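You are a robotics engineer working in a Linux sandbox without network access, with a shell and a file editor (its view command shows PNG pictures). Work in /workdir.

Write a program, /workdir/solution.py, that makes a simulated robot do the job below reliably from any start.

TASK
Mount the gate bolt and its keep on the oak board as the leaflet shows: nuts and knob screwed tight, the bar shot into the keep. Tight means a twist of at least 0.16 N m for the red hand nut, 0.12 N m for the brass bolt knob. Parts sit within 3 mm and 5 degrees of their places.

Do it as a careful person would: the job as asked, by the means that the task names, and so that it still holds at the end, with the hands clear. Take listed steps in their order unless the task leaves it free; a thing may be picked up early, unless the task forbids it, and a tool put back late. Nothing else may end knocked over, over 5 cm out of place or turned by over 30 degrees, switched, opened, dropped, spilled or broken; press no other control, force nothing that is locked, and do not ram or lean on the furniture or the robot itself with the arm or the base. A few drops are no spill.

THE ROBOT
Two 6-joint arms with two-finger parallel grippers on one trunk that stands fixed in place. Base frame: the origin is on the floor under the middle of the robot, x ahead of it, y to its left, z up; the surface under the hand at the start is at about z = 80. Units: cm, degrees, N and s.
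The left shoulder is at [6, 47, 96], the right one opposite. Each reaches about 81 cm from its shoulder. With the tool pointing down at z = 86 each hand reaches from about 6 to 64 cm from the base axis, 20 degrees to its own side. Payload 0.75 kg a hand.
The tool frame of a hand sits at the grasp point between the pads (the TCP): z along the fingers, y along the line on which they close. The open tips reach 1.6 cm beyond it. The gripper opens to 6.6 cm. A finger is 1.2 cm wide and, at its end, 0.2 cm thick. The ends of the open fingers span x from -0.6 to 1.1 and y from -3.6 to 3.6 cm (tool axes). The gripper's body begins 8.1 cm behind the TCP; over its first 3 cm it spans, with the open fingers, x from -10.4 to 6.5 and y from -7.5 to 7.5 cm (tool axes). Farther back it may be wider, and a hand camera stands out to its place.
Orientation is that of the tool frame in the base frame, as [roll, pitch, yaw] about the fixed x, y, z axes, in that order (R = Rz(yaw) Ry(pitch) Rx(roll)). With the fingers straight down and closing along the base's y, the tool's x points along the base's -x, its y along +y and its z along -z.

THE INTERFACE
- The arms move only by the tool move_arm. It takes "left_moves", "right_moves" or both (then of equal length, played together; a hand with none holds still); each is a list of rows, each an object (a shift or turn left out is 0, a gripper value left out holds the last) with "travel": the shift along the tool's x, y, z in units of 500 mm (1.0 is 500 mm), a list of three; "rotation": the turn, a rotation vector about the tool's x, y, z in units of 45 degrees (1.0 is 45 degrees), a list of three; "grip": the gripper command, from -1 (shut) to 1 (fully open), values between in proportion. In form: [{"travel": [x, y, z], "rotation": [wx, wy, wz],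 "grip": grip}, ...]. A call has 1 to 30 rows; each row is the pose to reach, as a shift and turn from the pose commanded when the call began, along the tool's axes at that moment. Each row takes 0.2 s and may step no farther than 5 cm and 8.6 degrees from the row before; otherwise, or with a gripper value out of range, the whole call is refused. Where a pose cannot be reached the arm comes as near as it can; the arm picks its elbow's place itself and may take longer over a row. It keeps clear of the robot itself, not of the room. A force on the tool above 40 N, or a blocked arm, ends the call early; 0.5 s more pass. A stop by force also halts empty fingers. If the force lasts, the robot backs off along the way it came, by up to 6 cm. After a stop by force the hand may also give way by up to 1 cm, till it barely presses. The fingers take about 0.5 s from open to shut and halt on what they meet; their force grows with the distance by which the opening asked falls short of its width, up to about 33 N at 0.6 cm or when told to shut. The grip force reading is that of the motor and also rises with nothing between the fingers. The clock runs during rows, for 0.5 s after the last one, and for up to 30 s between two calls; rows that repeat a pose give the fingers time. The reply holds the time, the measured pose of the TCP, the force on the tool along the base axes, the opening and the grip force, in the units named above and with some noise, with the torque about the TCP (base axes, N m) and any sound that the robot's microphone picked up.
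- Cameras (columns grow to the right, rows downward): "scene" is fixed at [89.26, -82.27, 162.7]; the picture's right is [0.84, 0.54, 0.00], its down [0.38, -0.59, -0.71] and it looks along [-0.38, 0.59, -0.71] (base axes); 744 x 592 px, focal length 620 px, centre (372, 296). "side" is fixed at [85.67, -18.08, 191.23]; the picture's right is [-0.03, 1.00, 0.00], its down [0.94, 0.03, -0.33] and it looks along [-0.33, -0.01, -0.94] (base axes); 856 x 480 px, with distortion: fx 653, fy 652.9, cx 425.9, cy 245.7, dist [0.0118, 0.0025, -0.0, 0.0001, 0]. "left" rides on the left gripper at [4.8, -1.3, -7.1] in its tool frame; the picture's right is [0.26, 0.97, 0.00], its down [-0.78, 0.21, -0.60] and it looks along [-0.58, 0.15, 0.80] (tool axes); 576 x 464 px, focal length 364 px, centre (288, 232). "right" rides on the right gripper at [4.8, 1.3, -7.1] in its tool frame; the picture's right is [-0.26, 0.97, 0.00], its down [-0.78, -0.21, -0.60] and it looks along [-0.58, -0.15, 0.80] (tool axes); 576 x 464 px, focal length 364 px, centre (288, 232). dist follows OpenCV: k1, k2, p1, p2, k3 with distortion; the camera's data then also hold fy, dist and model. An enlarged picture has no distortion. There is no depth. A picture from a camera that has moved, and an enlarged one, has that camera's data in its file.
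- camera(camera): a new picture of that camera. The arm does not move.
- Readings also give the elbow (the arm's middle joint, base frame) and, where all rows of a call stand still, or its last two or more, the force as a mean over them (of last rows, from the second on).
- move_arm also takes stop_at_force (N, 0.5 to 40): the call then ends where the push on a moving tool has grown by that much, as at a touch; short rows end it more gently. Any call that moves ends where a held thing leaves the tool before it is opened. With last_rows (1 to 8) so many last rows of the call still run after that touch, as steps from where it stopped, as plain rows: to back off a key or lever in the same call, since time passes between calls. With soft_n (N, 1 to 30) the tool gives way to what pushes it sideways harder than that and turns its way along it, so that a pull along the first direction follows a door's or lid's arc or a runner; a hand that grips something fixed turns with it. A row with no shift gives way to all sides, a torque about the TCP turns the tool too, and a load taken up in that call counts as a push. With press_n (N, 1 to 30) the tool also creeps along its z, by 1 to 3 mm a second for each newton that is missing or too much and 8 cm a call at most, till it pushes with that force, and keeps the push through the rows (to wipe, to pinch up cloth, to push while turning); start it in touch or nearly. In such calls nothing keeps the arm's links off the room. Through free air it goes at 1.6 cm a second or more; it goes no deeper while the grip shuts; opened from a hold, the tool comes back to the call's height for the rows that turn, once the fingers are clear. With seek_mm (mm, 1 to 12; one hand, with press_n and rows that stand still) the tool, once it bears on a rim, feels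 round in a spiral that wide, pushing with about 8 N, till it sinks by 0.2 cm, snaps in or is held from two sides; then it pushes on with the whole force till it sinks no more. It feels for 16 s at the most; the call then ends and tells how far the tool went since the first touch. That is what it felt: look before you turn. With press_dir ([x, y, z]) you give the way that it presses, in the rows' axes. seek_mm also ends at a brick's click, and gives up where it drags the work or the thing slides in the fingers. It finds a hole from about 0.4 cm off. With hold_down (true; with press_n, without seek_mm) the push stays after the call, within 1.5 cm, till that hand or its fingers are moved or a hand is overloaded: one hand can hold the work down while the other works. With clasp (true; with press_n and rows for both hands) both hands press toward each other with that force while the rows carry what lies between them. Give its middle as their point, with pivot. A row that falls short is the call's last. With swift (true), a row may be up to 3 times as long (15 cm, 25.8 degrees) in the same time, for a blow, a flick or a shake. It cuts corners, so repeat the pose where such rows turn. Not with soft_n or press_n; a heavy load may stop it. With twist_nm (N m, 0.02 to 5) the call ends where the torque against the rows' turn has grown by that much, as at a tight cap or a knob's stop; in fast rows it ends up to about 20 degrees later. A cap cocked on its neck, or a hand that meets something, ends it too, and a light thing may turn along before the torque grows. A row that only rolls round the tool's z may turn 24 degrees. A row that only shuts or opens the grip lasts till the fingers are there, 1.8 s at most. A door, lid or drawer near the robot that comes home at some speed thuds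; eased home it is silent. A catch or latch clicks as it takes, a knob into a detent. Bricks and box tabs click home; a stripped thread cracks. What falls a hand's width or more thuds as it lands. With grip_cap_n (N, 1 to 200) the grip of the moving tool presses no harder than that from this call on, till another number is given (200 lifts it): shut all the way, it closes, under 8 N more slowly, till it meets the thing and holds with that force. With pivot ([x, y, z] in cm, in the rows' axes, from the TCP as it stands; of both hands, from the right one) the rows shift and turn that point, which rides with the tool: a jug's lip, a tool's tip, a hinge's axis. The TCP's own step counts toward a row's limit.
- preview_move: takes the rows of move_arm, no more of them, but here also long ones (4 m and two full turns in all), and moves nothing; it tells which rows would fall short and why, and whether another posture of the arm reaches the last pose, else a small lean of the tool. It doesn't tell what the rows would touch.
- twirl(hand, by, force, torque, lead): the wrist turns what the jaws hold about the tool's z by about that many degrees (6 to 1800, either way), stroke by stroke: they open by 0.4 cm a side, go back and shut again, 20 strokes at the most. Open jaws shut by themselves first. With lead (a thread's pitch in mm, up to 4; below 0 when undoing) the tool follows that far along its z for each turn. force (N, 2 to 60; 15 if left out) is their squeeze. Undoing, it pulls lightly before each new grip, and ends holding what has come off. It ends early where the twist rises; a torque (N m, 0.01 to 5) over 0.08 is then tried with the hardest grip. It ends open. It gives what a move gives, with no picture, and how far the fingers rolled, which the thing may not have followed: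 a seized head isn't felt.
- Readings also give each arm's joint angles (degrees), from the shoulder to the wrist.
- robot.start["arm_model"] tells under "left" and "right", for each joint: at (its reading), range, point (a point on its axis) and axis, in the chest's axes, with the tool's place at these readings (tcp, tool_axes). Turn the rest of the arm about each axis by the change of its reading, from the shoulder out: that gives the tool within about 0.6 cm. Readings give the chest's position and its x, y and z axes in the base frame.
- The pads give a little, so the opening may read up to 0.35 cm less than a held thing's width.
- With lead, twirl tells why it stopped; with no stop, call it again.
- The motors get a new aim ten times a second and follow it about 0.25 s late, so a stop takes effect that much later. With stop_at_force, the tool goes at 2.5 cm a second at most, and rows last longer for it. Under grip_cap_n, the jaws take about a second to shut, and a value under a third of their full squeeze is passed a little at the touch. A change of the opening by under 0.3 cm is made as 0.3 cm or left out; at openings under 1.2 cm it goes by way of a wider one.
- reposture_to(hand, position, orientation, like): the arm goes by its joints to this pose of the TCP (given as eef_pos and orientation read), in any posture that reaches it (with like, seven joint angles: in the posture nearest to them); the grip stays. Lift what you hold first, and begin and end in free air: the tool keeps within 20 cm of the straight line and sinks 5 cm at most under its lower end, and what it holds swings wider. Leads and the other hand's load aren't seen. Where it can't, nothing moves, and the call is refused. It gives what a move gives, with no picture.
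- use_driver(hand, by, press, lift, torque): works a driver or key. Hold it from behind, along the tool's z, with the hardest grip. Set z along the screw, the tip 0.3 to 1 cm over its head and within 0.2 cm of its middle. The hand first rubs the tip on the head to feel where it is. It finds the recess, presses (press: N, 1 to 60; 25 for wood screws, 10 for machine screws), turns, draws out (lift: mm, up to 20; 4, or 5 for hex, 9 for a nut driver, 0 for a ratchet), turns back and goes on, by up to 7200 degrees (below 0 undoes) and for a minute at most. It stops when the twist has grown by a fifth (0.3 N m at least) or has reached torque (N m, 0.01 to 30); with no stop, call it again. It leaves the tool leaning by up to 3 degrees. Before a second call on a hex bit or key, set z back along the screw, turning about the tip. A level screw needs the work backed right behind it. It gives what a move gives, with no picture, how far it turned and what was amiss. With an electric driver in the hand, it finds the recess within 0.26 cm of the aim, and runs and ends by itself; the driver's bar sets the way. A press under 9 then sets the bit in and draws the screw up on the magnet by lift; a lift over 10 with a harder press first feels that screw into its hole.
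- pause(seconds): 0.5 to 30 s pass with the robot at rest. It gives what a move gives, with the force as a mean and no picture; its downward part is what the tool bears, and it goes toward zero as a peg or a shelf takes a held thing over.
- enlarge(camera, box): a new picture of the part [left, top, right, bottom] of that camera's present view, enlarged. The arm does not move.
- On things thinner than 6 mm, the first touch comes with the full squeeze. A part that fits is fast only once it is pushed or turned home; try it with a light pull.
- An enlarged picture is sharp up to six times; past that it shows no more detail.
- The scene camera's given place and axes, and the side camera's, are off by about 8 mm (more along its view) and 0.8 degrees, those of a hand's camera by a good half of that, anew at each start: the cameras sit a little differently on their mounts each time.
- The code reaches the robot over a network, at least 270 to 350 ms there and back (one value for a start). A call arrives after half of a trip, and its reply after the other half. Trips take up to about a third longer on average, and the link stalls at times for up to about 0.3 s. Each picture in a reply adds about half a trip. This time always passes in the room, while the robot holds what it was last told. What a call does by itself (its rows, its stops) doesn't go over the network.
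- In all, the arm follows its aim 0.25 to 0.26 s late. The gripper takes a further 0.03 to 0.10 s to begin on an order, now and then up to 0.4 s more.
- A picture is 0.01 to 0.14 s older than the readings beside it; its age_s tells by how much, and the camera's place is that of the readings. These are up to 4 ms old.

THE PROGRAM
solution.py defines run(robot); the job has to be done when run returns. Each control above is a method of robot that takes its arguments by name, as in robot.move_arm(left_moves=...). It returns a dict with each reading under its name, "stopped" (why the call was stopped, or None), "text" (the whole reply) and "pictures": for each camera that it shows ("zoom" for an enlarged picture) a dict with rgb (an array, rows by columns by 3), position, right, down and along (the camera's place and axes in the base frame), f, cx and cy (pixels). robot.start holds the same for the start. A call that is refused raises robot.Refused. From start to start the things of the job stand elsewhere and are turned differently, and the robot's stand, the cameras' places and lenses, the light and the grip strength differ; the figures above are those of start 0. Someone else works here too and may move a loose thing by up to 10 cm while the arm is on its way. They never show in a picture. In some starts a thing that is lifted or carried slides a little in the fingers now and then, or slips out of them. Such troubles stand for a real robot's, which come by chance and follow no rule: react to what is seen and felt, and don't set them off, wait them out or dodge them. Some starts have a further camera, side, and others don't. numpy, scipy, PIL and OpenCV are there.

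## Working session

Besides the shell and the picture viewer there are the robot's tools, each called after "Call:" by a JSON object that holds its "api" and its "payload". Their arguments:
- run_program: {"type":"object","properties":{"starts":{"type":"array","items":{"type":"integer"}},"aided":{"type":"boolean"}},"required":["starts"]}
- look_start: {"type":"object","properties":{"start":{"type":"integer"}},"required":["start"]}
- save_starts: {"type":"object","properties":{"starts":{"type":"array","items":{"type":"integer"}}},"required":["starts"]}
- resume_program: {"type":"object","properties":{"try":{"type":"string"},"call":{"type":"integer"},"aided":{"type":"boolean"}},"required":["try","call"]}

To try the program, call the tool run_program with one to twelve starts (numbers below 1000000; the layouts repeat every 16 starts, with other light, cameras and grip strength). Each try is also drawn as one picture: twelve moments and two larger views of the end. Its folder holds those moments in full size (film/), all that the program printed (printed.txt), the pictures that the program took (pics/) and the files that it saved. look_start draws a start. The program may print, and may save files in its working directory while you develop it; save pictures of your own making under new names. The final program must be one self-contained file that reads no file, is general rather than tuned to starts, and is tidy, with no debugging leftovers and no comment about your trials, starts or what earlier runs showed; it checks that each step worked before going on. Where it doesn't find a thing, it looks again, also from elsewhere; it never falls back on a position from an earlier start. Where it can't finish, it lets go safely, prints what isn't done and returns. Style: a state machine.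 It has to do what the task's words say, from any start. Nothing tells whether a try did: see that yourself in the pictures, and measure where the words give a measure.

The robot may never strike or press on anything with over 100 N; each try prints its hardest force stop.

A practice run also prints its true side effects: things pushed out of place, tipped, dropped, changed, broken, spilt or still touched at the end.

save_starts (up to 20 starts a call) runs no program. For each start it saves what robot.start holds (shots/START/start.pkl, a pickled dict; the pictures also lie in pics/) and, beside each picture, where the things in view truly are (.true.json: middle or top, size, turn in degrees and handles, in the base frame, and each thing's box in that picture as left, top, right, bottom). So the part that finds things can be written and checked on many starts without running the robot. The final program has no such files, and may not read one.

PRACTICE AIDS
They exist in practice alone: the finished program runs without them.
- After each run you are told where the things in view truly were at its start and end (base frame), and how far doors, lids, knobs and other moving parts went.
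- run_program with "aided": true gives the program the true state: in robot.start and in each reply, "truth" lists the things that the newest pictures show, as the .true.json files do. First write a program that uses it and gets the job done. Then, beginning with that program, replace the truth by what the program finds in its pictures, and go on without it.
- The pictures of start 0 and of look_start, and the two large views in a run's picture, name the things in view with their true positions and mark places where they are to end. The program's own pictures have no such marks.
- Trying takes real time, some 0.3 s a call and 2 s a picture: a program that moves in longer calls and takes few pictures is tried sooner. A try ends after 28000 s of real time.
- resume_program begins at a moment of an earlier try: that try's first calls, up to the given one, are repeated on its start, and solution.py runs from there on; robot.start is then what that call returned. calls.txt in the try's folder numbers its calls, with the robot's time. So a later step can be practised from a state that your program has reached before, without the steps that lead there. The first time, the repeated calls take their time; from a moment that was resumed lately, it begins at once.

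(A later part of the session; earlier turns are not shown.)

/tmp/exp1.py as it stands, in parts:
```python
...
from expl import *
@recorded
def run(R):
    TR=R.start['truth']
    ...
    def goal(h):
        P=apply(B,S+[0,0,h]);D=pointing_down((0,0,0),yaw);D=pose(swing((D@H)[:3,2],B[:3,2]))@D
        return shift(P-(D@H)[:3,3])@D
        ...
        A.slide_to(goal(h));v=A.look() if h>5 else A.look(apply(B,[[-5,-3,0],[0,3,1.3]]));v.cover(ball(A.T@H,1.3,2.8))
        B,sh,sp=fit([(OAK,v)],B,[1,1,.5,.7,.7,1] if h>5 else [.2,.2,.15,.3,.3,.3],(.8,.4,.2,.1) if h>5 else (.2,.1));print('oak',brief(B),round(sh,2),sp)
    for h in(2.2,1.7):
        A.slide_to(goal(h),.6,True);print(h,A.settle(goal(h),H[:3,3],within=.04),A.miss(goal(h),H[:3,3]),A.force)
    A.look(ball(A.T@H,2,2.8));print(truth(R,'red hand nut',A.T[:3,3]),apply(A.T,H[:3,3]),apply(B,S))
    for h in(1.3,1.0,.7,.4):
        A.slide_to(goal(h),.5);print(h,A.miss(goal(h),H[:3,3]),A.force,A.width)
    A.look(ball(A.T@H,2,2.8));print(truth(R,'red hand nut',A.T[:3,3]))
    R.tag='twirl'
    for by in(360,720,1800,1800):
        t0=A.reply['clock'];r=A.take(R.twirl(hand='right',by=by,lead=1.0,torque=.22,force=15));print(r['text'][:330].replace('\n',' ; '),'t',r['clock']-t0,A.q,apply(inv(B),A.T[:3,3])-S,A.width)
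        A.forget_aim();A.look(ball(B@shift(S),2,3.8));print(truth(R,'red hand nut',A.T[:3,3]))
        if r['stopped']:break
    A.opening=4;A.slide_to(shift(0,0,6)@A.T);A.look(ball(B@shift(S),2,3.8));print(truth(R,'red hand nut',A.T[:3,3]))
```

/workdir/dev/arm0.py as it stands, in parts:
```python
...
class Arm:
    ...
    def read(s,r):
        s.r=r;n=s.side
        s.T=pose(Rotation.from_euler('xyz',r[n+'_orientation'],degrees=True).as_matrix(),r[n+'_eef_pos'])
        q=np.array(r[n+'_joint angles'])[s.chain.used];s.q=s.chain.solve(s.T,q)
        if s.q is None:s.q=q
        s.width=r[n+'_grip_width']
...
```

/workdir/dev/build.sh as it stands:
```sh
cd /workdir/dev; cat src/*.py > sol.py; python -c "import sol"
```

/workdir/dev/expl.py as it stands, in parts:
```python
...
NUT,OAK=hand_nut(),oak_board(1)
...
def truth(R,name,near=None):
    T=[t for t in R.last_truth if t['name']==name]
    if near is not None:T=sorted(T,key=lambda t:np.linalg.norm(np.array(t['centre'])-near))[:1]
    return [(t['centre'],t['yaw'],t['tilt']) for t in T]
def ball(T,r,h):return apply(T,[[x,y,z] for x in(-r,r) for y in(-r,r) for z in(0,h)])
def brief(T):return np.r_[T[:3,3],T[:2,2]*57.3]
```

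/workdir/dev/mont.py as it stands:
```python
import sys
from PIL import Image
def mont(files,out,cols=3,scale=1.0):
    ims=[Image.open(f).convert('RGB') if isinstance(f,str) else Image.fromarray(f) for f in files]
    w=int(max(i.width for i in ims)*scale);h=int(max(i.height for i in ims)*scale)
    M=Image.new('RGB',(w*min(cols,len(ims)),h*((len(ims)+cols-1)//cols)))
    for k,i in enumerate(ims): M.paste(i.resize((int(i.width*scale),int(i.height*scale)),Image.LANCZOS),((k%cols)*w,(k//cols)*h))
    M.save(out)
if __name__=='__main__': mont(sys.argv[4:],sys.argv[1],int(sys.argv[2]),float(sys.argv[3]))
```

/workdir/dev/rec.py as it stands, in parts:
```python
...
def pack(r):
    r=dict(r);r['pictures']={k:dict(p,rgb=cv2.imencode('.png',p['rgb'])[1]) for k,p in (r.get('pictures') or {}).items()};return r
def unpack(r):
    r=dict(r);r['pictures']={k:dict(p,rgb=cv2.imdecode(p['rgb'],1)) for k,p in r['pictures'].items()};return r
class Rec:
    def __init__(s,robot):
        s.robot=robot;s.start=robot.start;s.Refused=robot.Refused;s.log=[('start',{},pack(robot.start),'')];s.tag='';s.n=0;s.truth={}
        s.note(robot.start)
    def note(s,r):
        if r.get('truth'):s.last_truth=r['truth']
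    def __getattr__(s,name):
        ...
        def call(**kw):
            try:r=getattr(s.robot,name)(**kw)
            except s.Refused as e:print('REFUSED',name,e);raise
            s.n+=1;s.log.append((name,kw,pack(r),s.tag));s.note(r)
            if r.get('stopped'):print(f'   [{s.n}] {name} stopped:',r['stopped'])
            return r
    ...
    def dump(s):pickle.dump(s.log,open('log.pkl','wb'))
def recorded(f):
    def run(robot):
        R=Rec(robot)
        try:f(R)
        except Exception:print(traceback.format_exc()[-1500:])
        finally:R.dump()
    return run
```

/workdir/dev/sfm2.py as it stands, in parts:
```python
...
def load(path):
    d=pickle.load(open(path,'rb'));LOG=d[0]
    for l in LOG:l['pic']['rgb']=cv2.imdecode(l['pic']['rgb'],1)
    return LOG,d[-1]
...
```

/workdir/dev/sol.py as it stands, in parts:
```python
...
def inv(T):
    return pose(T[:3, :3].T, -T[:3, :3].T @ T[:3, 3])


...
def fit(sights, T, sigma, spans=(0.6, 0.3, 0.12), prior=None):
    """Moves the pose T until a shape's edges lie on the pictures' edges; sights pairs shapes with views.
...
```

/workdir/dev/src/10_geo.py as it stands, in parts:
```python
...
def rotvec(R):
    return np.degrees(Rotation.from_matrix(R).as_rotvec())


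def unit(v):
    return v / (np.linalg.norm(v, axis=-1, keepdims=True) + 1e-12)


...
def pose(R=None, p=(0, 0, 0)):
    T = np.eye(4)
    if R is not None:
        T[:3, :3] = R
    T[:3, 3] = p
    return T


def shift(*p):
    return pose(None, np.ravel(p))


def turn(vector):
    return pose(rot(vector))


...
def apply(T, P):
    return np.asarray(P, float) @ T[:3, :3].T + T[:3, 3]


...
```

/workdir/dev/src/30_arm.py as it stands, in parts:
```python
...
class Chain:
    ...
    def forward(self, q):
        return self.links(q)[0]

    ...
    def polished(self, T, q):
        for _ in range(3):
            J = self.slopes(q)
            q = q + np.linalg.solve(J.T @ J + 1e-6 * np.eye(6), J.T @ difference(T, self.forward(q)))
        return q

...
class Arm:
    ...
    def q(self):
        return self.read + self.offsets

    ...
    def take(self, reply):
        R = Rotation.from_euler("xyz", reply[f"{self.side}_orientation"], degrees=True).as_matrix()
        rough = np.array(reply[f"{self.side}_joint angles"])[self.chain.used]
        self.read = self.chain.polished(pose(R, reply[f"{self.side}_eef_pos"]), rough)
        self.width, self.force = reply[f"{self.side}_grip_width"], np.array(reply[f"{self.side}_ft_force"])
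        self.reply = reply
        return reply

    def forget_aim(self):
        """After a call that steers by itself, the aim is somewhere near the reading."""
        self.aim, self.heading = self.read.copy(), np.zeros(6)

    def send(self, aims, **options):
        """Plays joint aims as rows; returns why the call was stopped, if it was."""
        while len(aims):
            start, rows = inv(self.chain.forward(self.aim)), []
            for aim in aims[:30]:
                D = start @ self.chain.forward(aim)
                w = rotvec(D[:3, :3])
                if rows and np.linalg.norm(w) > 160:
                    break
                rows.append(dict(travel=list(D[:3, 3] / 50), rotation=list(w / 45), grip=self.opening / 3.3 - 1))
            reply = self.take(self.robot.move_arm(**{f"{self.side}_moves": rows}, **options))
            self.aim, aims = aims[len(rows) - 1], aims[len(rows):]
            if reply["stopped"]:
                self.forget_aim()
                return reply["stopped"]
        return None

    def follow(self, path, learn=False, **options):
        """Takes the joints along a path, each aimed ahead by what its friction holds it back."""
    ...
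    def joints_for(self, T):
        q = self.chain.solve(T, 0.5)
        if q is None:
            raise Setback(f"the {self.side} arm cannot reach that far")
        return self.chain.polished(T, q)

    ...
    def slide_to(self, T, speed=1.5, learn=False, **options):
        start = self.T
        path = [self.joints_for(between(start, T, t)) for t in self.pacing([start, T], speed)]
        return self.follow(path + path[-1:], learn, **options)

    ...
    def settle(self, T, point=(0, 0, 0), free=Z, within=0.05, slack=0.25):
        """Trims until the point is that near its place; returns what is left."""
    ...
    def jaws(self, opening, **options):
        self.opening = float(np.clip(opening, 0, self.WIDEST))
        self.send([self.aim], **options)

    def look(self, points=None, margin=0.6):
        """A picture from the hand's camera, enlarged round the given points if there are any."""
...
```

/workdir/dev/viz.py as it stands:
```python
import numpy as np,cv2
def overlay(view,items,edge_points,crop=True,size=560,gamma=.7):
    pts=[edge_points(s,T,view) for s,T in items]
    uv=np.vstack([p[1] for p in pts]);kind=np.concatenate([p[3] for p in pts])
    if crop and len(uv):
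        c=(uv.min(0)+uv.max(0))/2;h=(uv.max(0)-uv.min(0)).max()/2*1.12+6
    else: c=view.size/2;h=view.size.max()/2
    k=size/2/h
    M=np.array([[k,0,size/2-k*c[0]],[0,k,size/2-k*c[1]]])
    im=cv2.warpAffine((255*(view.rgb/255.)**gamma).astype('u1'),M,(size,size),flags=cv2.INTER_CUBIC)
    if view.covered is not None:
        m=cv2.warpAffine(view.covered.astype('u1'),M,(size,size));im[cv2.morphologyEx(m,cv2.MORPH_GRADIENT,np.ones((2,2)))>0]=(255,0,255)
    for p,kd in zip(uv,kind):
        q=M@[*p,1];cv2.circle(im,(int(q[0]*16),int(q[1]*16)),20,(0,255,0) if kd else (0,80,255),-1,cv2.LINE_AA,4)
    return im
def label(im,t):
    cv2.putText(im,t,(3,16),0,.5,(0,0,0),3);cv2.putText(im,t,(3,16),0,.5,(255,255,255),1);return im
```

```bash
cd /workdir; head -12 runs/011_start17/printed.txt | cut -c1-220; cat > /tmp/v.py <<'E'
import sys;sys.path.insert(0,'/workdir/dev')
from expl import *
from mont import mont
from viz import *
ims=[]
for run in('011_start17','011_start29'):
  L=pickle.load(open(f'runs/{run}/log.pkl','rb'))
  for i,(n,kw,r,t) in enumerate(L):
    if n=='twirl':print(i,kw,[(k,v) for k,v in r.items() if not k.startswith(('left','chest','pict','text','truth'))],'\n',r['text'].split('chest axes')[1][-400:])
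    if n in('camera','enlarge') and t in('nut','held','stud','twirl'):
        p=list(unpack(r)['pictures'].values())[0];ims.append(label(p['rgb'],f'{i} {t}'))
mont(ims[:15],'/tmp/a.png',5,.6)
E
python /tmp/v.py
```

```text
mount True [ 4.    0.78 -6.2 ]
mount True [ 4.93 -1.26 -7.23]
matches [304, 529] [array([-1.14, -0.18,  0.31,  0.75,  1.64, -2.47]), array([-0.91, -0.12, -0.12,  2.28,  0.28, -0.17])]
nut [20.33 -3.53 80.23 -0.92  0.13] 0.86 [0.02 0.02 0.03 0.44 0.43 0.01] [20.4 -3.4 81.4]
nut [20.33 -3.52 80.13 -1.25  0.07] 0.85 [0.02 0.02 0.02 0.46 0.43 0.01] [20.4 -3.4 81.4]
0.03891725496551327 [-0.    0.04 -0.16 -0.13 -0.1   0.04]
grip 2.29 33.0
held [0.09 0.01 3.8  1.1  0.75] [ 0.06 -0.03  3.86  0.97  0.56] 0.85 [0.01 0.02 0.02 0.45 0.26 0.01] [([20.4, -3.4, 88.4], 113.0, 0)] [20.41 -3.52 87.02]
oak [ 34.69 -25.62  83.42   0.77  -1.18] 0.68 [0.01 0.01 0.01 0.22 0.13 0.07]
oak [ 34.69 -25.62  83.42   0.77  -1.18] 0.0 [0.2  0.2  0.15 0.3  0.3  0.3 ]
2.2 0.02587585235972576 [ 0.    0.03  0.46 -0.55 -0.3   0.12] [-2.4 -2.2  1.1]
1.7 0.07582105611995765 [-0.07  0.02  0.08  0.43  0.01  0.02] [-2.7 -2.2 -0.4]
85 {'hand': 'right', 'by': 360, 'lead': 1.0, 'torque': 0.22, 'force': 15} [('stopped', None), ('clock', 204.1), ('right_eef_pos', [37.19, -21.59, 88.15]), ('right_orientation', [-179.2, -1.8, 70.9]), ('right_ft_force', [2.4, 1.7, 1.6]), ('right_mean force', [2.29, 2.36, 1.4]), ('right_moment', [-0.17, 0.13, 0.01]), ('right_grip_width', 6.61), ('right_finger_force', 0.1), ('right_joint angles', [38.3, 15.9, 0.0, 104.4, 2.0, 58.6, 146.4]), ('right_elbow', [16.9, -38.42, 123.2]), ('fingers rolled', 344.0), ('strokes', 7)] 
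 : [[1.0, 0.0, 0.0], [0.0, 1.0, 0.0], [0.0, 0.0, 1.0]]
fingers rolled: 344.0
strokes: 7
87 {'hand': 'right', 'by': 720, 'lead': 1.0, 'torque': 0.22, 'force': 15} [('stopped', None), ('clock', 266.1), ('right_eef_pos', [37.47, -21.28, 86.18]), ('right_orientation', [-178.4, -1.2, 51.8]), ('right_ft_force', [-2.2, -1.9, 3.4]), ('right_mean force', [-1.66, -1.09, 2.36]), ('right_moment', [0.03, 0.01, 0.02]), ('right_grip_width', 6.59), ('right_finger_force', 0.1), ('right_joint angles', [38.4, 18.6, 0.0, 104.5, 2.2, 56.0, 165.3]), ('right_elbow', [17.9, -37.49, 122.5]), ('fingers rolled', 61.0), ('strokes', 2)] 
 : [[1.0, 0.0, 0.0], [0.0, 1.0, 0.0], [0.0, 0.0, 1.0]]
fingers rolled: 61.0
strokes: 2
89 {'hand': 'right', 'by': 1800, 'lead': 1.0, 'torque': 0.22, 'force': 15} [('stopped', None), ('clock', 336.8), ('right_eef_pos', [37.49, -20.91, 85.43]), ('right_orientation', [-177.4, 0.0, 52.5]), ('right_ft_force', [0.5, 1.7, 1.8]), ('right_mean force', [0.32, 1.4, 1.73]), ('right_moment', [-0.05, 0.02, -0.03]), ('right_grip_width', 6.59), ('right_finger_force', 0.1), ('right_joint angles', [38.4, 20.6, 0.0, 103.0, 3.1, 57.0, 164.2]), ('right_elbow', [18.59, -37.02, 122.0]), ('fingers rolled', 149.0), ('strokes', 3)] 
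 : [[1.0, 0.0, 0.0], [0.0, 1.0, 0.0], [0.0, 0.0, 1.0]]
fingers rolled: 149.0
strokes: 3
91 {'hand': 'right', 'by': 1800, 'lead': 1.0, 'torque': 0.22, 'force': 15} [('stopped', None), ('clock', 411.1), ('right_eef_pos', [37.22, -21.73, 85.46]), ('right_orientation', [-177.2, -0.6, 59.1]), ('right_ft_force', [3.2, 2.3, -1.2]), ('right_mean force', [3.11, 2.75, 0.4]), ('right_moment', [-0.03, -0.07, 0.01]), ('right_grip_width', 6.61), ('right_finger_force', 0.0), ('right_joint angles', [37.6, 19.3, 0.0, 105.0, 3.4, 56.1, 156.6]), ('right_elbow', [18.32, -37.51, 122.3]), ('fingers rolled', 530.0), ('strokes', 4)] 
 : [[1.0, 0.0, 0.0], [0.0, 1.0, 0.0], [0.0, 0.0, 1.0]]
fingers rolled: 530.0
strokes: 4
80 {'hand': 'right', 'by': 360, 'lead': 1.0, 'torque': 0.22, 'force': 15} [('stopped', 'the jaws are shut, and hold nothing'), ('clock', 127.4), ('right_eef_pos', [46.56, -21.87, 86.4]), ('right_orientation', [179.8, 0.6, -163.4]), ('right_ft_force', [-5.1, -3.2, 1.9]), ('right_mean force', [-6.08, -3.71, 2.36]), ('right_moment', [0.08, -0.05, -0.01]), ('right_grip_width', 0.0), ('right_finger_force', 18.9), ('right_joint angles', [31.7, 30.3, 0.0, 84.4, 0.1, 64.7, 15.0]), ('right_elbow', [23.19, -36.29, 118.91]), ('fingers rolled', 0.0), ('strokes', 0)] 
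 : [[1.0, 0.0, 0.0], [0.0, 1.0, 0.0], [0.0, 0.0, 1.0]]
fingers rolled: 0.0
strokes: 0
stopped: the jaws are shut, and hold nothing
```

View /tmp/a.png

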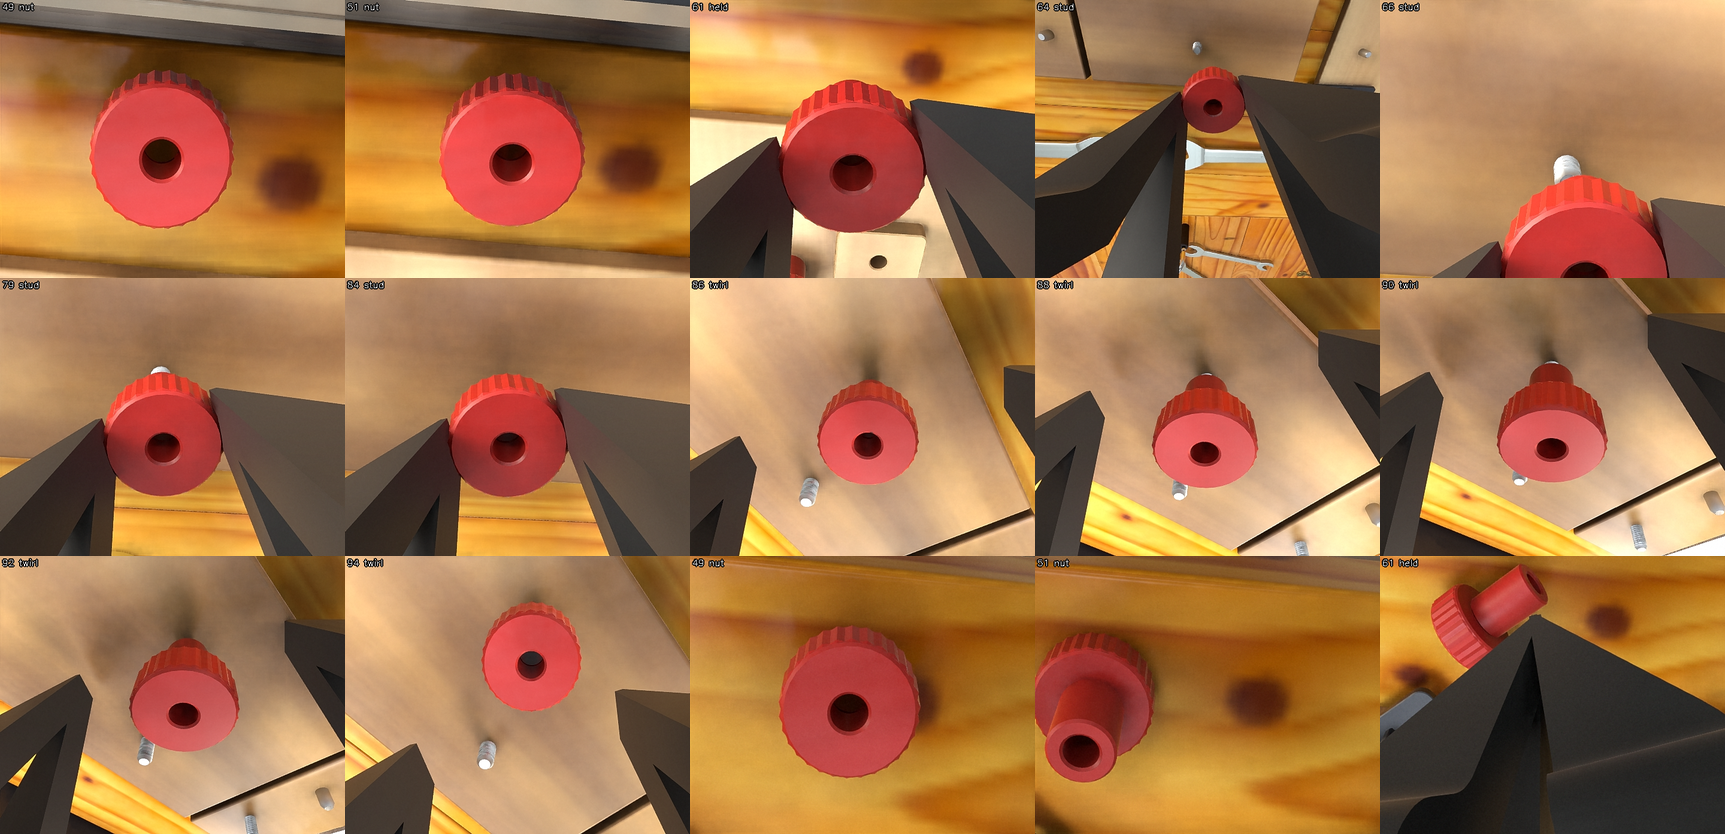

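```bash
cd /workdir; python - <<'E'
import pickle,numpy as np
L=pickle.load(open('runs/011_start29/log.pkl','rb'))
for i in range(46,62):
    n,kw,r,t=L[i]
    print(i,n,r.get('clock'),r.get('right_eef_pos'),r.get('right_ft_force'),r.get('right_grip_width'),[l for l in r['text'].split('\n') if 'sound' in l or 'hear' in l],[(x['centre'],x['tilt']) for x in r.get('truth',[]) if x['name']=='red hand nut' and x['centre'][0]<36])
E
ls -la --time-style=full-iso runs/011_start17/pics | sed -n '4p;$p' | cut -c30-; ls -la --time-style=full-iso runs/011_start17/log.pkl solution.py | cut -c20-; ls runs/011_start29/film
```

```text
46 move_arm 66.5 [14.68, -30.34, 112.96] [0.1, 1.5, 0.5] 6.54 [] [([30.8, -1.8, 81.4], 0)]
47 move_arm 76.4 [27.44, -4.46, 95.14] [-5.0, -9.2, -1.3] 6.54 [] [([30.8, -1.8, 81.4], 0)]
48 move_arm 78.9 [30.73, -1.23, 90.22] [-7.5, -12.3, -0.1] 6.54 [] [([30.8, -1.8, 81.4], 0)]
49 enlarge None None None None [] [([30.8, -1.8, 81.4], 0)]
50 move_arm 81.5 [30.59, -1.58, 85.98] [2.0, 2.0, 3.0] 6.54 [] [([31.5, -4.1, 81.4], 180)]
51 enlarge None None None None [] [([31.5, -4.1, 81.4], 180)]
52 move_arm 83.3 [30.56, -1.65, 85.76] [-0.8, -1.2, 2.0] 3.54 [] [([31.5, -4.1, 81.4], 180)]
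53 move_arm 85.4 [30.41, -1.57, 84.37] [3.4, 3.0, 17.3] 3.63 [] [([31.5, -4.0, 81.4], 179)]
54 move_arm 87.1 [30.41, -1.56, 84.37] [-4.0, -7.8, 14.3] 3.63 [] [([31.5, -4.0, 81.4], 180)]
55 move_arm 88.7 [30.42, -1.54, 84.37] [2.6, 3.1, 19.5] 3.63 [] [([31.5, -3.9, 81.4], 180)]
56 move_arm 90.4 [30.42, -1.53, 84.37] [1.7, 2.1, 22.3] 3.63 [] [([31.5, -3.9, 81.4], 180)]
57 move_arm 92.0 [30.41, -1.53, 84.37] [-1.2, -7.5, 21.5] 3.6 [] [([31.5, -3.9, 81.4], 180)]
58 move_arm 93.7 [30.41, -1.52, 84.37] [-2.0, -4.5, 24.0] 3.63 [] [([31.5, -3.9, 81.4], 180)]
59 move_arm 95.0 [29.73, -1.74, 82.41] [0.8, 0.8, 3.1] 0.0 [] [([30.9, -3.8, 81.2], 90)]
60 move_arm 97.5 [29.42, -2.17, 87.41] [0.1, -0.5, -5.8] 0.0 [] [([31.0, -4.0, 81.2], 90)]
61 enlarge None None None None [] [([31.0, -4.0, 81.2], 90)]
92 1970-01-01 00:00:00.000000000 +0000 000_left.json
77 1970-01-01 00:00:00.000000000 +0000 119_zoom.png
agent 14574819 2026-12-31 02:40:17.534783588 +0000 runs/011_start17/log.pkl
agent     2598 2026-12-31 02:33:25.204930804 +0000 solution.py
00_0s.png
01_11s.png
02_22s.png
03_35s.png
04_46s.png
05_57s.png
06_64s.png
07_82s.png
08_94s.png
09_107s.png
10_121s.png
11_131s.png
```

```bash
cd /workdir; python - <<'E'
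p='dev/rec.py';s=open(p).read()
s=s.replace('''    def __init__(s,robot):
''','''    def __init__(s,robot,replay=None):
        s.old=[]
        if replay:s.old=pickle.load(open('/workdir/runs/'+replay[0]+'/log.pkl','rb'))[:replay[1]+1]
''').replace("s.robot=robot;s.start=robot.start;","s.robot=robot;s.start=unpack(s.old[0][2]) if s.old else robot.start;").replace("pack(robot.start)","pack(s.start)").replace("s.note(robot.start)","s.note(s.start)")
s=s.replace('''            try:r=getattr(s.robot,name)(**kw)
''','''            try:
                if s.n+1<len(s.old):
                    assert s.old[s.n+1][0]==name,(s.n,name,s.old[s.n+1][0]);r=unpack(s.old[s.n+1][2])
                else:r=getattr(s.robot,name)(**kw)
''')
s=s.replace("def recorded(f):","def recorded(f,replay=None):").replace("R=Rec(robot)","R=Rec(robot,replay)")
open(p,'w').write(s)
s=open('/tmp/exp1.py').read()
s=s[:s.index("    R.tag='twirl'")].replace("@recorded\ndef run(R):","def job(R):")
s=s.replace("from expl import *","from expl import *\nimport builtins")
s+='''    R.tag='twirl'
    def rows(seq,**kw):
        r=A.take(R.move_arm(right_moves=[dict(travel=[0,0,z/50],rotation=[0,0,w/45],grip=g/3.3-1) for w,z,g in seq],**kw))
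        if r['stopped']:A.forget_aim()
        else:A.aim=A.chain.polished(A.chain.forward(A.aim)@shift(0,0,seq[-1][1]),A.aim)+[0,0,0,0,0,seq[-1][0]]
        return r
    def rep(t):print(t,round(A.reply['clock']),'roll',round(A.q[5],1),'lag',round(A.aim[5]-A.read[5],2),apply(inv(B),A.T[:3,3])-S,A.force,A.reply['right_moment'][2],A.width,A.reply['right_finger_force'],[l for l in A.reply['text'].split('\\n') if 'sound' in l])
    def see():A.look(ball(B@shift(S),2,3.8));print('   ',truth(R,'red hand nut',A.T[:3,3]),truth(R,'oak sample board'))
    A.opening=0;A.slide_to(goal(.8),.5);rep('eased')
    for k in range(14):
        n=int((150-A.q[5])/22);ws=np.linspace(0,150-A.q[5],n+2)[1:]
        r=rows([(0,.08,0)]+[(w,.08,0) for w in ws],grip_cap_n=8,twist_nm=.1);rep('turn')
        if r['stopped']:break
        ws=np.linspace(0,-300,15)[1:];rows([(0,0,3.4)]+[(w,0,3.4) for w in ws]+[(ws[-1],0,0)])
        if k%3==0:rep('back');see()
    see()
    rows([(0,0,3.4)]+[(w,0,3.4) for w in np.linspace(0,-90-A.q[5],15)[1:]]+[(-90-A.q[5],0,0)],grip_cap_n=200);rep('regrip')
    for k in range(14):
        r=rows([(w,0,0) for w in np.arange(1,4)*(1 if k<8 else 4)]);rep('tight')
        if k%4==3:see()
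    A.opening=4;A.jaws(4);A.slide_to(shift(0,0,6)@A.T);see()
run=recorded(job,('011_start17',84))
'''
open('solution.py','w').write(s)
E
```

```text
(no output)
```

Call:
{"api": "resume_program", "payload": {"try": "011_start17", "call": 84, "aided": true}}

```text
start 17: the program ran to its end; ended at 258 s after 41 calls; force stops 0; side effects: none; picture: runs/012_start17/film.png
truly, at the start (base frame, cm): bolt plate middle [36.4, 18.7, 82.7], turned -153.0 degrees; bolt keep middle [41.5, -8.7, 81.5], turned 2.0 degrees; square steel bar middle [27.0, 12.5, 82.3], turned -90.0 degrees; red hand nut middle [32.4, 4.6, 82.3], turned 17.0 degrees; red hand nut middle [20.4, -3.4, 81.4], turned 113.0 degrees; red hand nut middle [29.7, -4.8, 82.3], turned -20.0 degrees; brass bolt knob middle [27.0, -15.6, 81.2], turned -15.0 degrees; oak sample board middle [35.0, -25.0, 82.4], turned -90.0 degrees; gate bolt parts board middle [32.0, 5.5, 80.9], turned -90.0 degrees; twenty-two millimetre spanner middle [48.8, -13.9, 80.4], turned -88.0 degrees; twenty-four millimetre spanner middle [49.6, -41.5, 80.5], turned 91.0 degrees; blue padlock shackle middle [57.5, 12.5, 80.6], slid to 0.95 (shut 0.0, open 0.9); small padlock shackle middle [64.6, -23.2, 85.2], slid to 0.8 (shut 0.0, open 0.8); small padlock middle [64.6, -23.2, 81.6], turned 145.0 degrees; blue padlock middle [61.3, 14.2, 80.9], turned -65.0 degrees
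truly, at the end (base frame, cm): bolt plate middle [36.4, 18.7, 82.7], turned -153.0 degrees; bolt keep middle [41.5, -8.7, 81.5], turned 2.0 degrees; square steel bar middle [27.0, 12.5, 82.3], turned -90.0 degrees; red hand nut middle [32.4, 4.6, 82.3], turned 17.0 degrees; red hand nut middle [40.7, -21.9, 85.3], turned 131.0 degrees; red hand nut middle [29.7, -4.8, 82.3], turned -20.0 degrees; brass bolt knob middle [27.0, -15.6, 81.2], turned -15.0 degrees; oak sample board middle [38.3, -24.6, 82.4], turned -97.0 degrees; twenty-two millimetre spanner middle [48.8, -13.9, 80.4], turned -88.0 degrees; twenty-four millimetre spanner middle [49.6, -41.5, 80.5], turned 91.0 degrees; small padlock shackle middle [64.6, -23.2, 85.2], slid to 0.8 (shut 0.0, open 0.8); small padlock middle [64.6, -23.2, 81.6], turned 145.0 degrees; gate bolt parts board middle [32.0, 5.5, 80.9], turned -90.0 degrees; seventeen millimetre spanner middle [72.1, -14.3, 80.3], turned -109.0 degrees; big padlock shackle middle [66.2, -48.4, 86.2], slid to 1.05 (shut 0.0, open 1.1); big padlock middle [66.3, -48.5, 81.9], turned -82.0 degrees
truly, parts that move: blue padlock shackle slides from 0 (shut) to 9 (open) mm: 9.5 at the start, 9.5 to 9.5 on the way, 9.5 at the end; small padlock shackle slides from 0 (shut) to 8 (open) mm: 8 at the start, 8 to 8 on the way, 8 at the end; vice jaw slides from 0 (shut) to 80 (open) mm: -0 at the start, -0 to -0 on the way, -0 at the end; vice screw bar turns from 0 (shut) to 200 (open) degrees: -0 at the start, -0 to -0 on the way, -0 at the end; big padlock shackle slides from 0 (shut) to 11 (open) mm: 10.5 at the start, 10.5 to 10.5 on the way, 10.5 at the end
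21  4.46] [0.7 1.  0.3] 0.08 2.29 8.9 []
turn 181 roll 149.6 lag 0.45 [-0.24  0.19  4.36] [3.3 1.7 4.1] 0.0 2.29 9.5 []
back 187 roll -149.6 lag -0.3 [-0.21  0.2   4.37] [-4.7 -3.1  0.5] -0.01 2.29 9.4 []
    [([37.2, -21.9, 85.6], 172.0, 0)] [([35.2, -24.8, 82.4], -91.0, 0)]
turn 192 roll 149.8 lag 0.29 [-0.24  0.19  4.32] [-0.5  0.1 -0.4] 0.03 2.29 9.0 []
turn 203 roll 149.4 lag 0.49 [-0.22  0.22  4.21] [-1.8 -1.1  0.5] 0.07 2.29 9.5 []
turn 214 roll 149.1 lag 0.56 [-0.21  0.2   4.16] [-1.8 -2.1  0.5] 0.0 2.29 9.2 []
back 220 roll -150.1 lag -0.24 [-0.2   0.17  4.09] [0.9 0.4 2. ] 0.03 2.29 9.2 []
    [([37.2, -21.9, 85.4], -8.0, 0)] [([35.2, -24.8, 82.4], -91.0, 0)]
   [103] move_arm stopped: stopped in row 15 (right hand): the held thing left the tool; the commanded pose is now the measured one
turn 226 roll 149.9 lag 0.0 [-0.44  0.24  4.14] [1.8 1.6 0.1] 0.02 1.58 6.0 []
    [([36.8, -22.7, 85.3], 139.0, 0)] [([34.7, -25.6, 82.4], -93.0, 0)]
regrip 231 roll -89.5 lag -0.2 [-0.39  0.41  4.47] [0.8 0.5 2.9] -0.02 0.0 25.9 []
tight 233 roll -87.0 lag 0.22 [-0.38  0.4   4.45] [ 0.1 -1.   1.6] -0.01 0.0 25.6 []
tight 234 roll -83.6 lag -0.09 [-0.38  0.38  4.43] [-0.1 -0.8  2. ] 0.01 0.0 26.3 []
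tight 236 roll -80.7 lag -0.04 [-0.33  0.32  4.43] [-3.6 -3.9  0.7] 0.02 0.0 26.1 []
tight 237 roll -78.1 lag 0.36 [-0.32  0.29  4.42] [-3.1 -3.7  0.3] 0.01 0.0 25.7 []
    [([40.7, -21.9, 85.3], 131.0, 0)] [([38.3, -24.6, 82.4], -97.0, 0)]
tight 239 roll -75.0 lag 0.22 [-0.36  0.34  4.41] [-0.8 -0.3  0.9] 0.0 0.0 26.2 []
tight 240 roll -71.7 lag -0.0 [-0.34  0.32  4.4 ] [-3.8 -3.3 -0.1] -0.03 0.0 25.7 []
tight 242 roll -69.0 lag 0.24 [-0.4   0.37  4.41] [1.8 1.4 1.5] -0.01 0.0 25.7 []
tight 244 roll -65.9 lag 0.13 [-0.39  0.36  4.39] [-1.6 -1.1  1. ] -0.02 0.0 25.5 []
    [([40.7, -21.9, 85.3], 131.0, 0)] [([38.3, -24.6, 82.4], -97.0, 0)]
tight 246 roll -53.9 lag 0.17 [-0.41  0.32  4.34] [0.  0.3 0.9] -0.02 0.0 25.3 []
tight 247 roll -41.8 lag 0.07 [-0.37  0.35  4.33] [-3.5 -2.8  0.7] -0.05 0.0 26.2 []
tight 248 roll -30.2 lag 0.44 [-0.41  0.29  4.32] [2.8 1.9 1.4] 0.02 0.0 25.9 []
tight 250 roll -17.7 lag -0.05 [-0.37  0.28  4.33] [-1.1 -1.2  0.3] -0.01 0.0 25.8 []
    [([40.7, -21.9, 85.3], 131.0, 0)] [([38.3, -24.6, 82.4], -97.0, 0)]
tight 252 roll -5.8 lag 0.03 [-0.42  0.28  4.32] [2.4 0.9 2. ] 0.02 0.0 25.4 []
tight 254 roll 6.1 lag 0.14 [-0.41  0.29  4.31] [0.7 0.1 0.5] -0.02 0.0 25.7 []
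    [([40.7, -21.9, 85.3], 131.0, 0)] [([38.3, -24.6, 82.4], -97.0, 0)]
```

```bash
cd /workdir; sed -n '/eased/,/turn 181/p' runs/012_start17/printed.txt | cut -c1-200; cat > /tmp/v.py <<'E'
import sys;sys.path.insert(0,'/workdir/dev')
from expl import *
from mont import mont
from viz import *
ims=[]
L=pickle.load(open(f'runs/{sys.argv[1]}/log.pkl','rb'))
for i,(n,kw,r,t) in enumerate(L):
    if n in('camera','enlarge') and int(sys.argv[2])<=i<=int(sys.argv[3]):
        p=list(unpack(r)['pictures'].values())[0];ims.append(label(p['rgb'],f'{i} {t}'))
mont(ims[:20],'/tmp/a.png',5,.6)
E
cp /tmp/v.py dev/pics.py; python dev/pics.py 012_start17 84 112
```

```text
eased 146 roll 16.0 lag 0.05 [-0.13  0.11  4.83] [-6.4 -6.1  3.6] 0.0 2.25 33.2 []
turn 148 roll 149.7 lag 0.33 [-0.03  0.03  4.68] [-3.3 -2.8  4.6] 0.03 2.3 8.9 []
back 154 roll -149.8 lag -0.16 [-0.12  0.14  4.63] [0.  0.6 2.3] 0.01 2.29 9.0 []
    [([37.0, -22.0, 85.9], -7.0, 0)] [([35.0, -25.0, 82.4], -90.0, 0)]
turn 159 roll 149.9 lag 0.28 [-0.24  0.09  4.53] [-1.3  0.1 -0.2] 0.04 2.29 8.9 []
turn 170 roll 149.6 lag 0.35 [-0.29  0.21  4.46] [0.7 1.  0.3] 0.08 2.29 8.9 []
turn 181 roll 149.6 lag 0.45 [-0.24  0.19  4.36] [3.3 1.7 4.1] 0.0 2.29 9.5 []
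```

View /tmp/a.png

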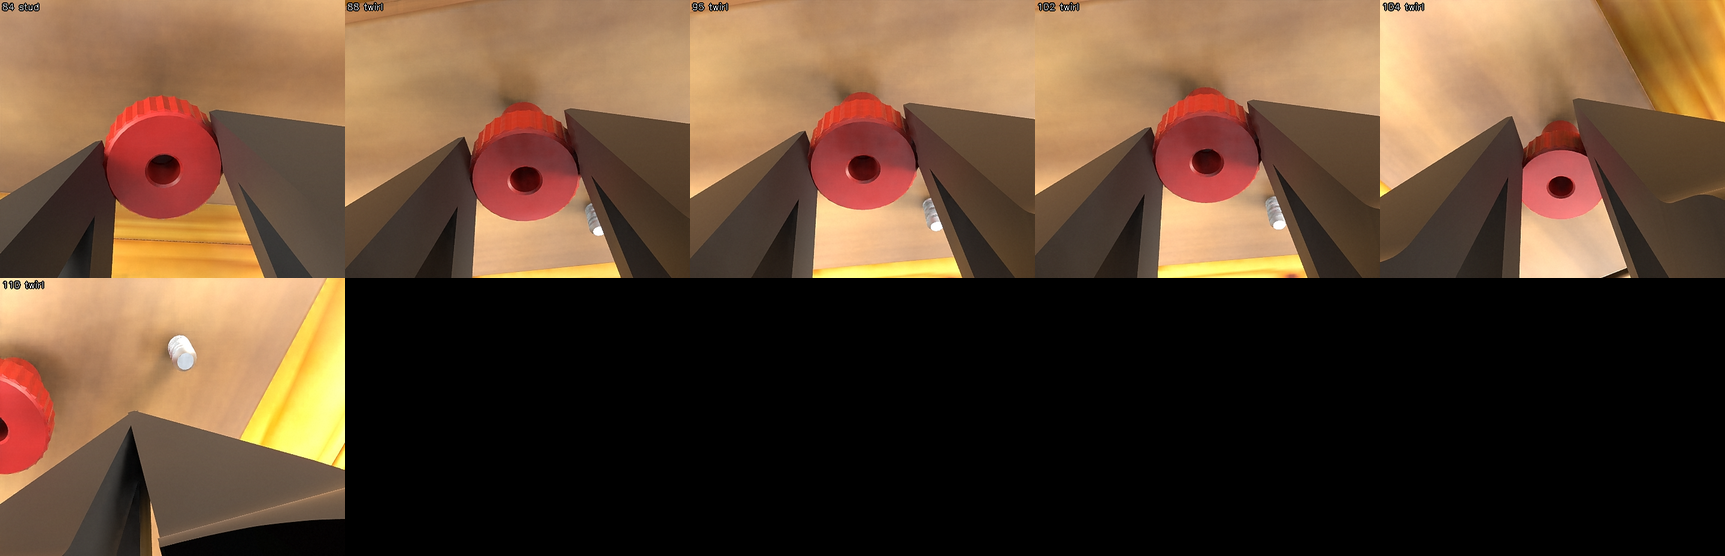

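```bash
cd /workdir; python - <<'E'
p='dev/src/30_arm.py';s=open(p).read()
s=s.replace('''            start, rows = inv(self.chain.forward(self.aim)), []
''','''            start, rows, w = inv(self.chain.forward(self.aim)), [], np.zeros(3)
''').replace('''                w = rotvec(D[:3, :3])
                if rows and np.linalg.norm(w) > 160:
                    break
''','''                short = rotvec(D[:3, :3])
                w = min(short, short - 360 * unit(short), key=lambda v: np.linalg.norm(v - w))
''')
open(p,'w').write(s)
s=open('solution.py').read()
s=s.replace("for k in range(14):\n        n=int","for k in range(7):\n        n=int")
s=s[:s.index("    see()\n    rows([(0,0,3.4)]+[(w,0,3.4) for w in np.linspace(0,-90")]
s=s.replace("def see():A.look(ball(B@shift(S),2,3.8));print('   ',truth(R,'red hand nut',A.T[:3,3]),truth(R,'oak sample board'))","""def see():
        v=A.look(ball(B@shift(S),2,3.8));F,sh,sp=fit([(NUT,v)],pose(B[:3,:3],apply(A.T,[0,0,3.7])),[.5,.5,.3,1,1,.01],(.5,.3,.15,.08))
        print('   ',brief(inv(A.T)@F),round(sh,2),truth(R,'red hand nut',A.T[:3,3]),truth(R,'oak sample board'));return F""")
s=s.replace("if k%3==0:rep('back');see()","if k%3==0:rep('back');F=see()")
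s+='''    A.jaws(3.4)
    def hand(F,roll):
        T=A.chain.forward(np.r_[A.q[:5],roll]);return shift(apply(F,[0,0,2.8])-apply(T,[.33,0,.9]))@T
    A.slide_to(hand(F,A.q[5]),.5,True);A.settle(hand(F,A.q[5]),slack=.12);F=see();A.jaws(0,grip_cap_n=200);F=see();rep('grip')
    def turnby(d,step,**kw):
        n=int(np.ceil(abs(d)/step));T=A.T
        return A.follow([A.joints_for(T@shift(.33,0,0)@turn(Z*d*(i+1)/n)@shift(-.33,0,0)) for i in range(n)],**kw)
    for k in range(5):
        st=turnby(55,4,twist_nm=.08);rep('turn')
        if st:break
    see()
    for k in range(16):
        if A.q[5]>165:break
        turnby(2 if k<8 else 5,1);rep('more')
        if k%4==3:see()
    A.jaws(4);A.slide_to(shift(0,0,6)@A.T);see()
run=recorded(job,('012_start17',102))
'''
open('solution.py','w').write(s)
E
bash dev/build.sh
```

```text
(no output)
```

Call:
{"api": "resume_program", "payload": {"try": "012_start17", "call": 18, "aided": true}}

```text
start 17: the program ran to its end; ended at 35 s after 2 calls; force stops 0; side effects: none; picture: runs/013_start17/film.png
truly, at the start (base frame, cm): bolt plate middle [36.4, 18.7, 82.7], turned -153.0 degrees; bolt keep middle [41.5, -8.7, 81.5], turned 2.0 degrees; square steel bar middle [27.0, 12.5, 82.3], turned -90.0 degrees; red hand nut middle [32.4, 4.6, 82.3], turned 17.0 degrees; red hand nut middle [20.4, -3.4, 81.4], turned 113.0 degrees; red hand nut middle [29.7, -4.8, 82.3], turned -20.0 degrees; brass bolt knob middle [27.0, -15.6, 81.2], turned -15.0 degrees; oak sample board middle [35.0, -25.0, 82.4], turned -90.0 degrees; gate bolt parts board middle [32.0, 5.5, 80.9], turned -90.0 degrees; twenty-two millimetre spanner middle [48.8, -13.9, 80.4], turned -88.0 degrees; twenty-four millimetre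 spanner middle [49.6, -41.5, 80.5], turned 91.0 degrees; blue padlock shackle middle [57.5, 12.5, 80.6], slid to 0.95 (shut 0.0, open 0.9); small padlock shackle middle [64.6, -23.2, 85.2], slid to 0.8 (shut 0.0, open 0.8); small padlock middle [64.6, -23.2, 81.6], turned 145.0 degrees; blue padlock middle [61.3, 14.2, 80.9], turned -65.0 degrees
truly, at the end (base frame, cm): bolt plate middle [36.4, 18.7, 82.7], turned -153.0 degrees; bolt keep middle [41.5, -8.7, 81.5], turned 2.0 degrees; square steel bar middle [27.0, 12.5, 82.3], turned -90.0 degrees; red hand nut middle [32.4, 4.6, 82.3], turned 17.0 degrees; red hand nut middle [20.4, -3.4, 81.4], turned 113.0 degrees; red hand nut middle [29.7, -4.8, 82.3], turned -20.0 degrees; brass bolt knob middle [27.0, -15.6, 81.2], turned -15.0 degrees; twenty-two millimetre spanner middle [48.8, -13.9, 80.4], turned -88.0 degrees; oak sample board middle [35.0, -25.0, 82.4], turned -90.0 degrees; gate bolt parts board middle [32.0, 5.5, 80.9], turned -90.0 degrees; small padlock shackle middle [64.6, -23.2, 85.2], slid to 0.8 (shut 0.0, open 0.8); blue padlock shackle middle [57.5, 12.5, 80.6], slid to 0.95 (shut 0.0, open 0.9); small padlock middle [64.6, -23.2, 81.6], turned 145.0 degrees; blue padlock middle [61.3, 14.2, 80.9], turned -65.0 degrees; seventeen millimetre spanner middle [72.1, -14.3, 80.3], turned -109.0 degrees; blue padlock key middle [63.2, 15.1, 80.9], turned -65.0 degrees
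truly, parts that move: blue padlock shackle slides from 0 (shut) to 9 (open) mm: 9.5 at the start, 9.5 to 9.5 on the way, 9.5 at the end; small padlock shackle slides from 0 (shut) to 8 (open) mm: 8 at the start, 8 to 8 on the way, 8 at the end
27
[([37.0, -22.0, 85.9], 131.0, 0)]
eased 146 roll 16.0 lag 0.05 [-0.13  0.11  4.83] [-6.4 -6.1  3.6] 0.0 2.25 33.2 []
turn 148 roll 149.7 lag 0.33 [-0.03  0.03  4.68] [-3.3 -2.8  4.6] 0.03 2.3 8.9 []
back 154 roll -149.8 lag -0.16 [-0.12  0.14  4.63] [0.  0.6 2.3] 0.01 2.29 9.0 []
    [-0.13  0.05  3.71 -1.67 -0.98] 0.79 [([37.0, -22.0, 85.9], -7.0, 0)] [([35.0, -25.0, 82.4], -90.0, 0)]
turn 159 roll 149.9 lag 0.28 [-0.24  0.09  4.53] [-1.3  0.1 -0.2] 0.04 2.29 8.9 []
turn 170 roll 149.6 lag 0.35 [-0.29  0.21  4.46] [0.7 1.  0.3] 0.08 2.29 8.9 []
turn 181 roll 149.6 lag 0.45 [-0.24  0.19  4.36] [3.3 1.7 4.1] 0.0 2.29 9.5 []
back 187 roll -149.6 lag -0.3 [-0.21  0.2   4.37] [-4.7 -3.1  0.5] -0.01 2.29 9.4 []
    [ 0.01  0.05  3.68 -1.63 -1.11] 0.8 [([37.2, -21.9, 85.6], 172.0, 0)] [([35.2, -24.8, 82.4], -91.0, 0)]
turn 192 roll 149.8 lag 0.29 [-0.24  0.19  4.32] [-0.5  0.1 -0.4] 0.03 2.29 9.0 []
turn 203 roll 149.4 lag 0.49 [-0.22  0.22  4.21] [-1.8 -1.1  0.5] 0.07 2.29 9.5 []
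turn 214 roll 149.1 lag 0.56 [-0.21  0.2   4.16] [-1.8 -2.1  0.5] 0.0 2.29 9.2 []
back 220 roll -150.1 lag -0.24 [-0.2   0.17  4.09] [0.9 0.4 2. ] 0.03 2.29 9.2 []
    [ 0.09  0.04  3.62 -1.54 -1.02] 0.8 [([37.2, -21.9, 85.4], -8.0, 0)] [([35.2, -24.8, 82.4], -91.0, 0)]
REFUSED move_arm row 1 steps farther than a row can; nothing moved
Traceback (most recent call last):
  File "/workdir/dev/rec.py", line 32, in run
    try:f(R)
        ~^^^
  File "solution.py", line 55, in job
    A.slide_to(hand(F,A.q[5]),.5,True);A.settle(hand(F,A.q[5]),slack=.12);F=see();A.jaws(0,grip_cap_n=200);F=see();rep('grip')
    ~~~~~~~~~~^^^^^^^^^^^^^^^^^^^^^^^^
  File "/workdir/dev/sol.py", line 580, in slide_to
    return self.follow(path + path[-1:], learn, **options)
           ~~~~~~~~~~~^^^^^^^^^^^^^^^^^^^^^^^^^^^^^^^^^^^^
  File "/workdir/dev/sol.py", line 549, in follow
    stopped = self.send(aims, **options)
  File "/workdir/dev/sol.py", line 531, in send
    reply = self.take(self.robot.move_arm(**{f"{self.side}_moves": rows}, **options))
                      ~~~~~~~~~~~~~~~~~~~^^^^^^^^^^^^^^^^^^^^^^^^^^^^^^^^^^^^^^^^^^^
  File "/workdir/dev/rec.py", line 22, in call
    else:r=getattr(s.robot,name)(**kw)
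           ~~~~~~~~~~~~~~~~~~~~~^^^^^^
Refused: row 1 steps farther than a row can; nothing moved
```

```bash
cd /workdir; head -3 runs/012_start17/calls.txt; tail -2 runs/012_start17/calls.txt; ls runs | tail -2
```

```text
1 1.6 s move_arm
2 4.3 s move_arm
3 6.0 s move_arm
124 257.0 s move_arm
125 257.5 s enlarge
012_start17
013_start17
```

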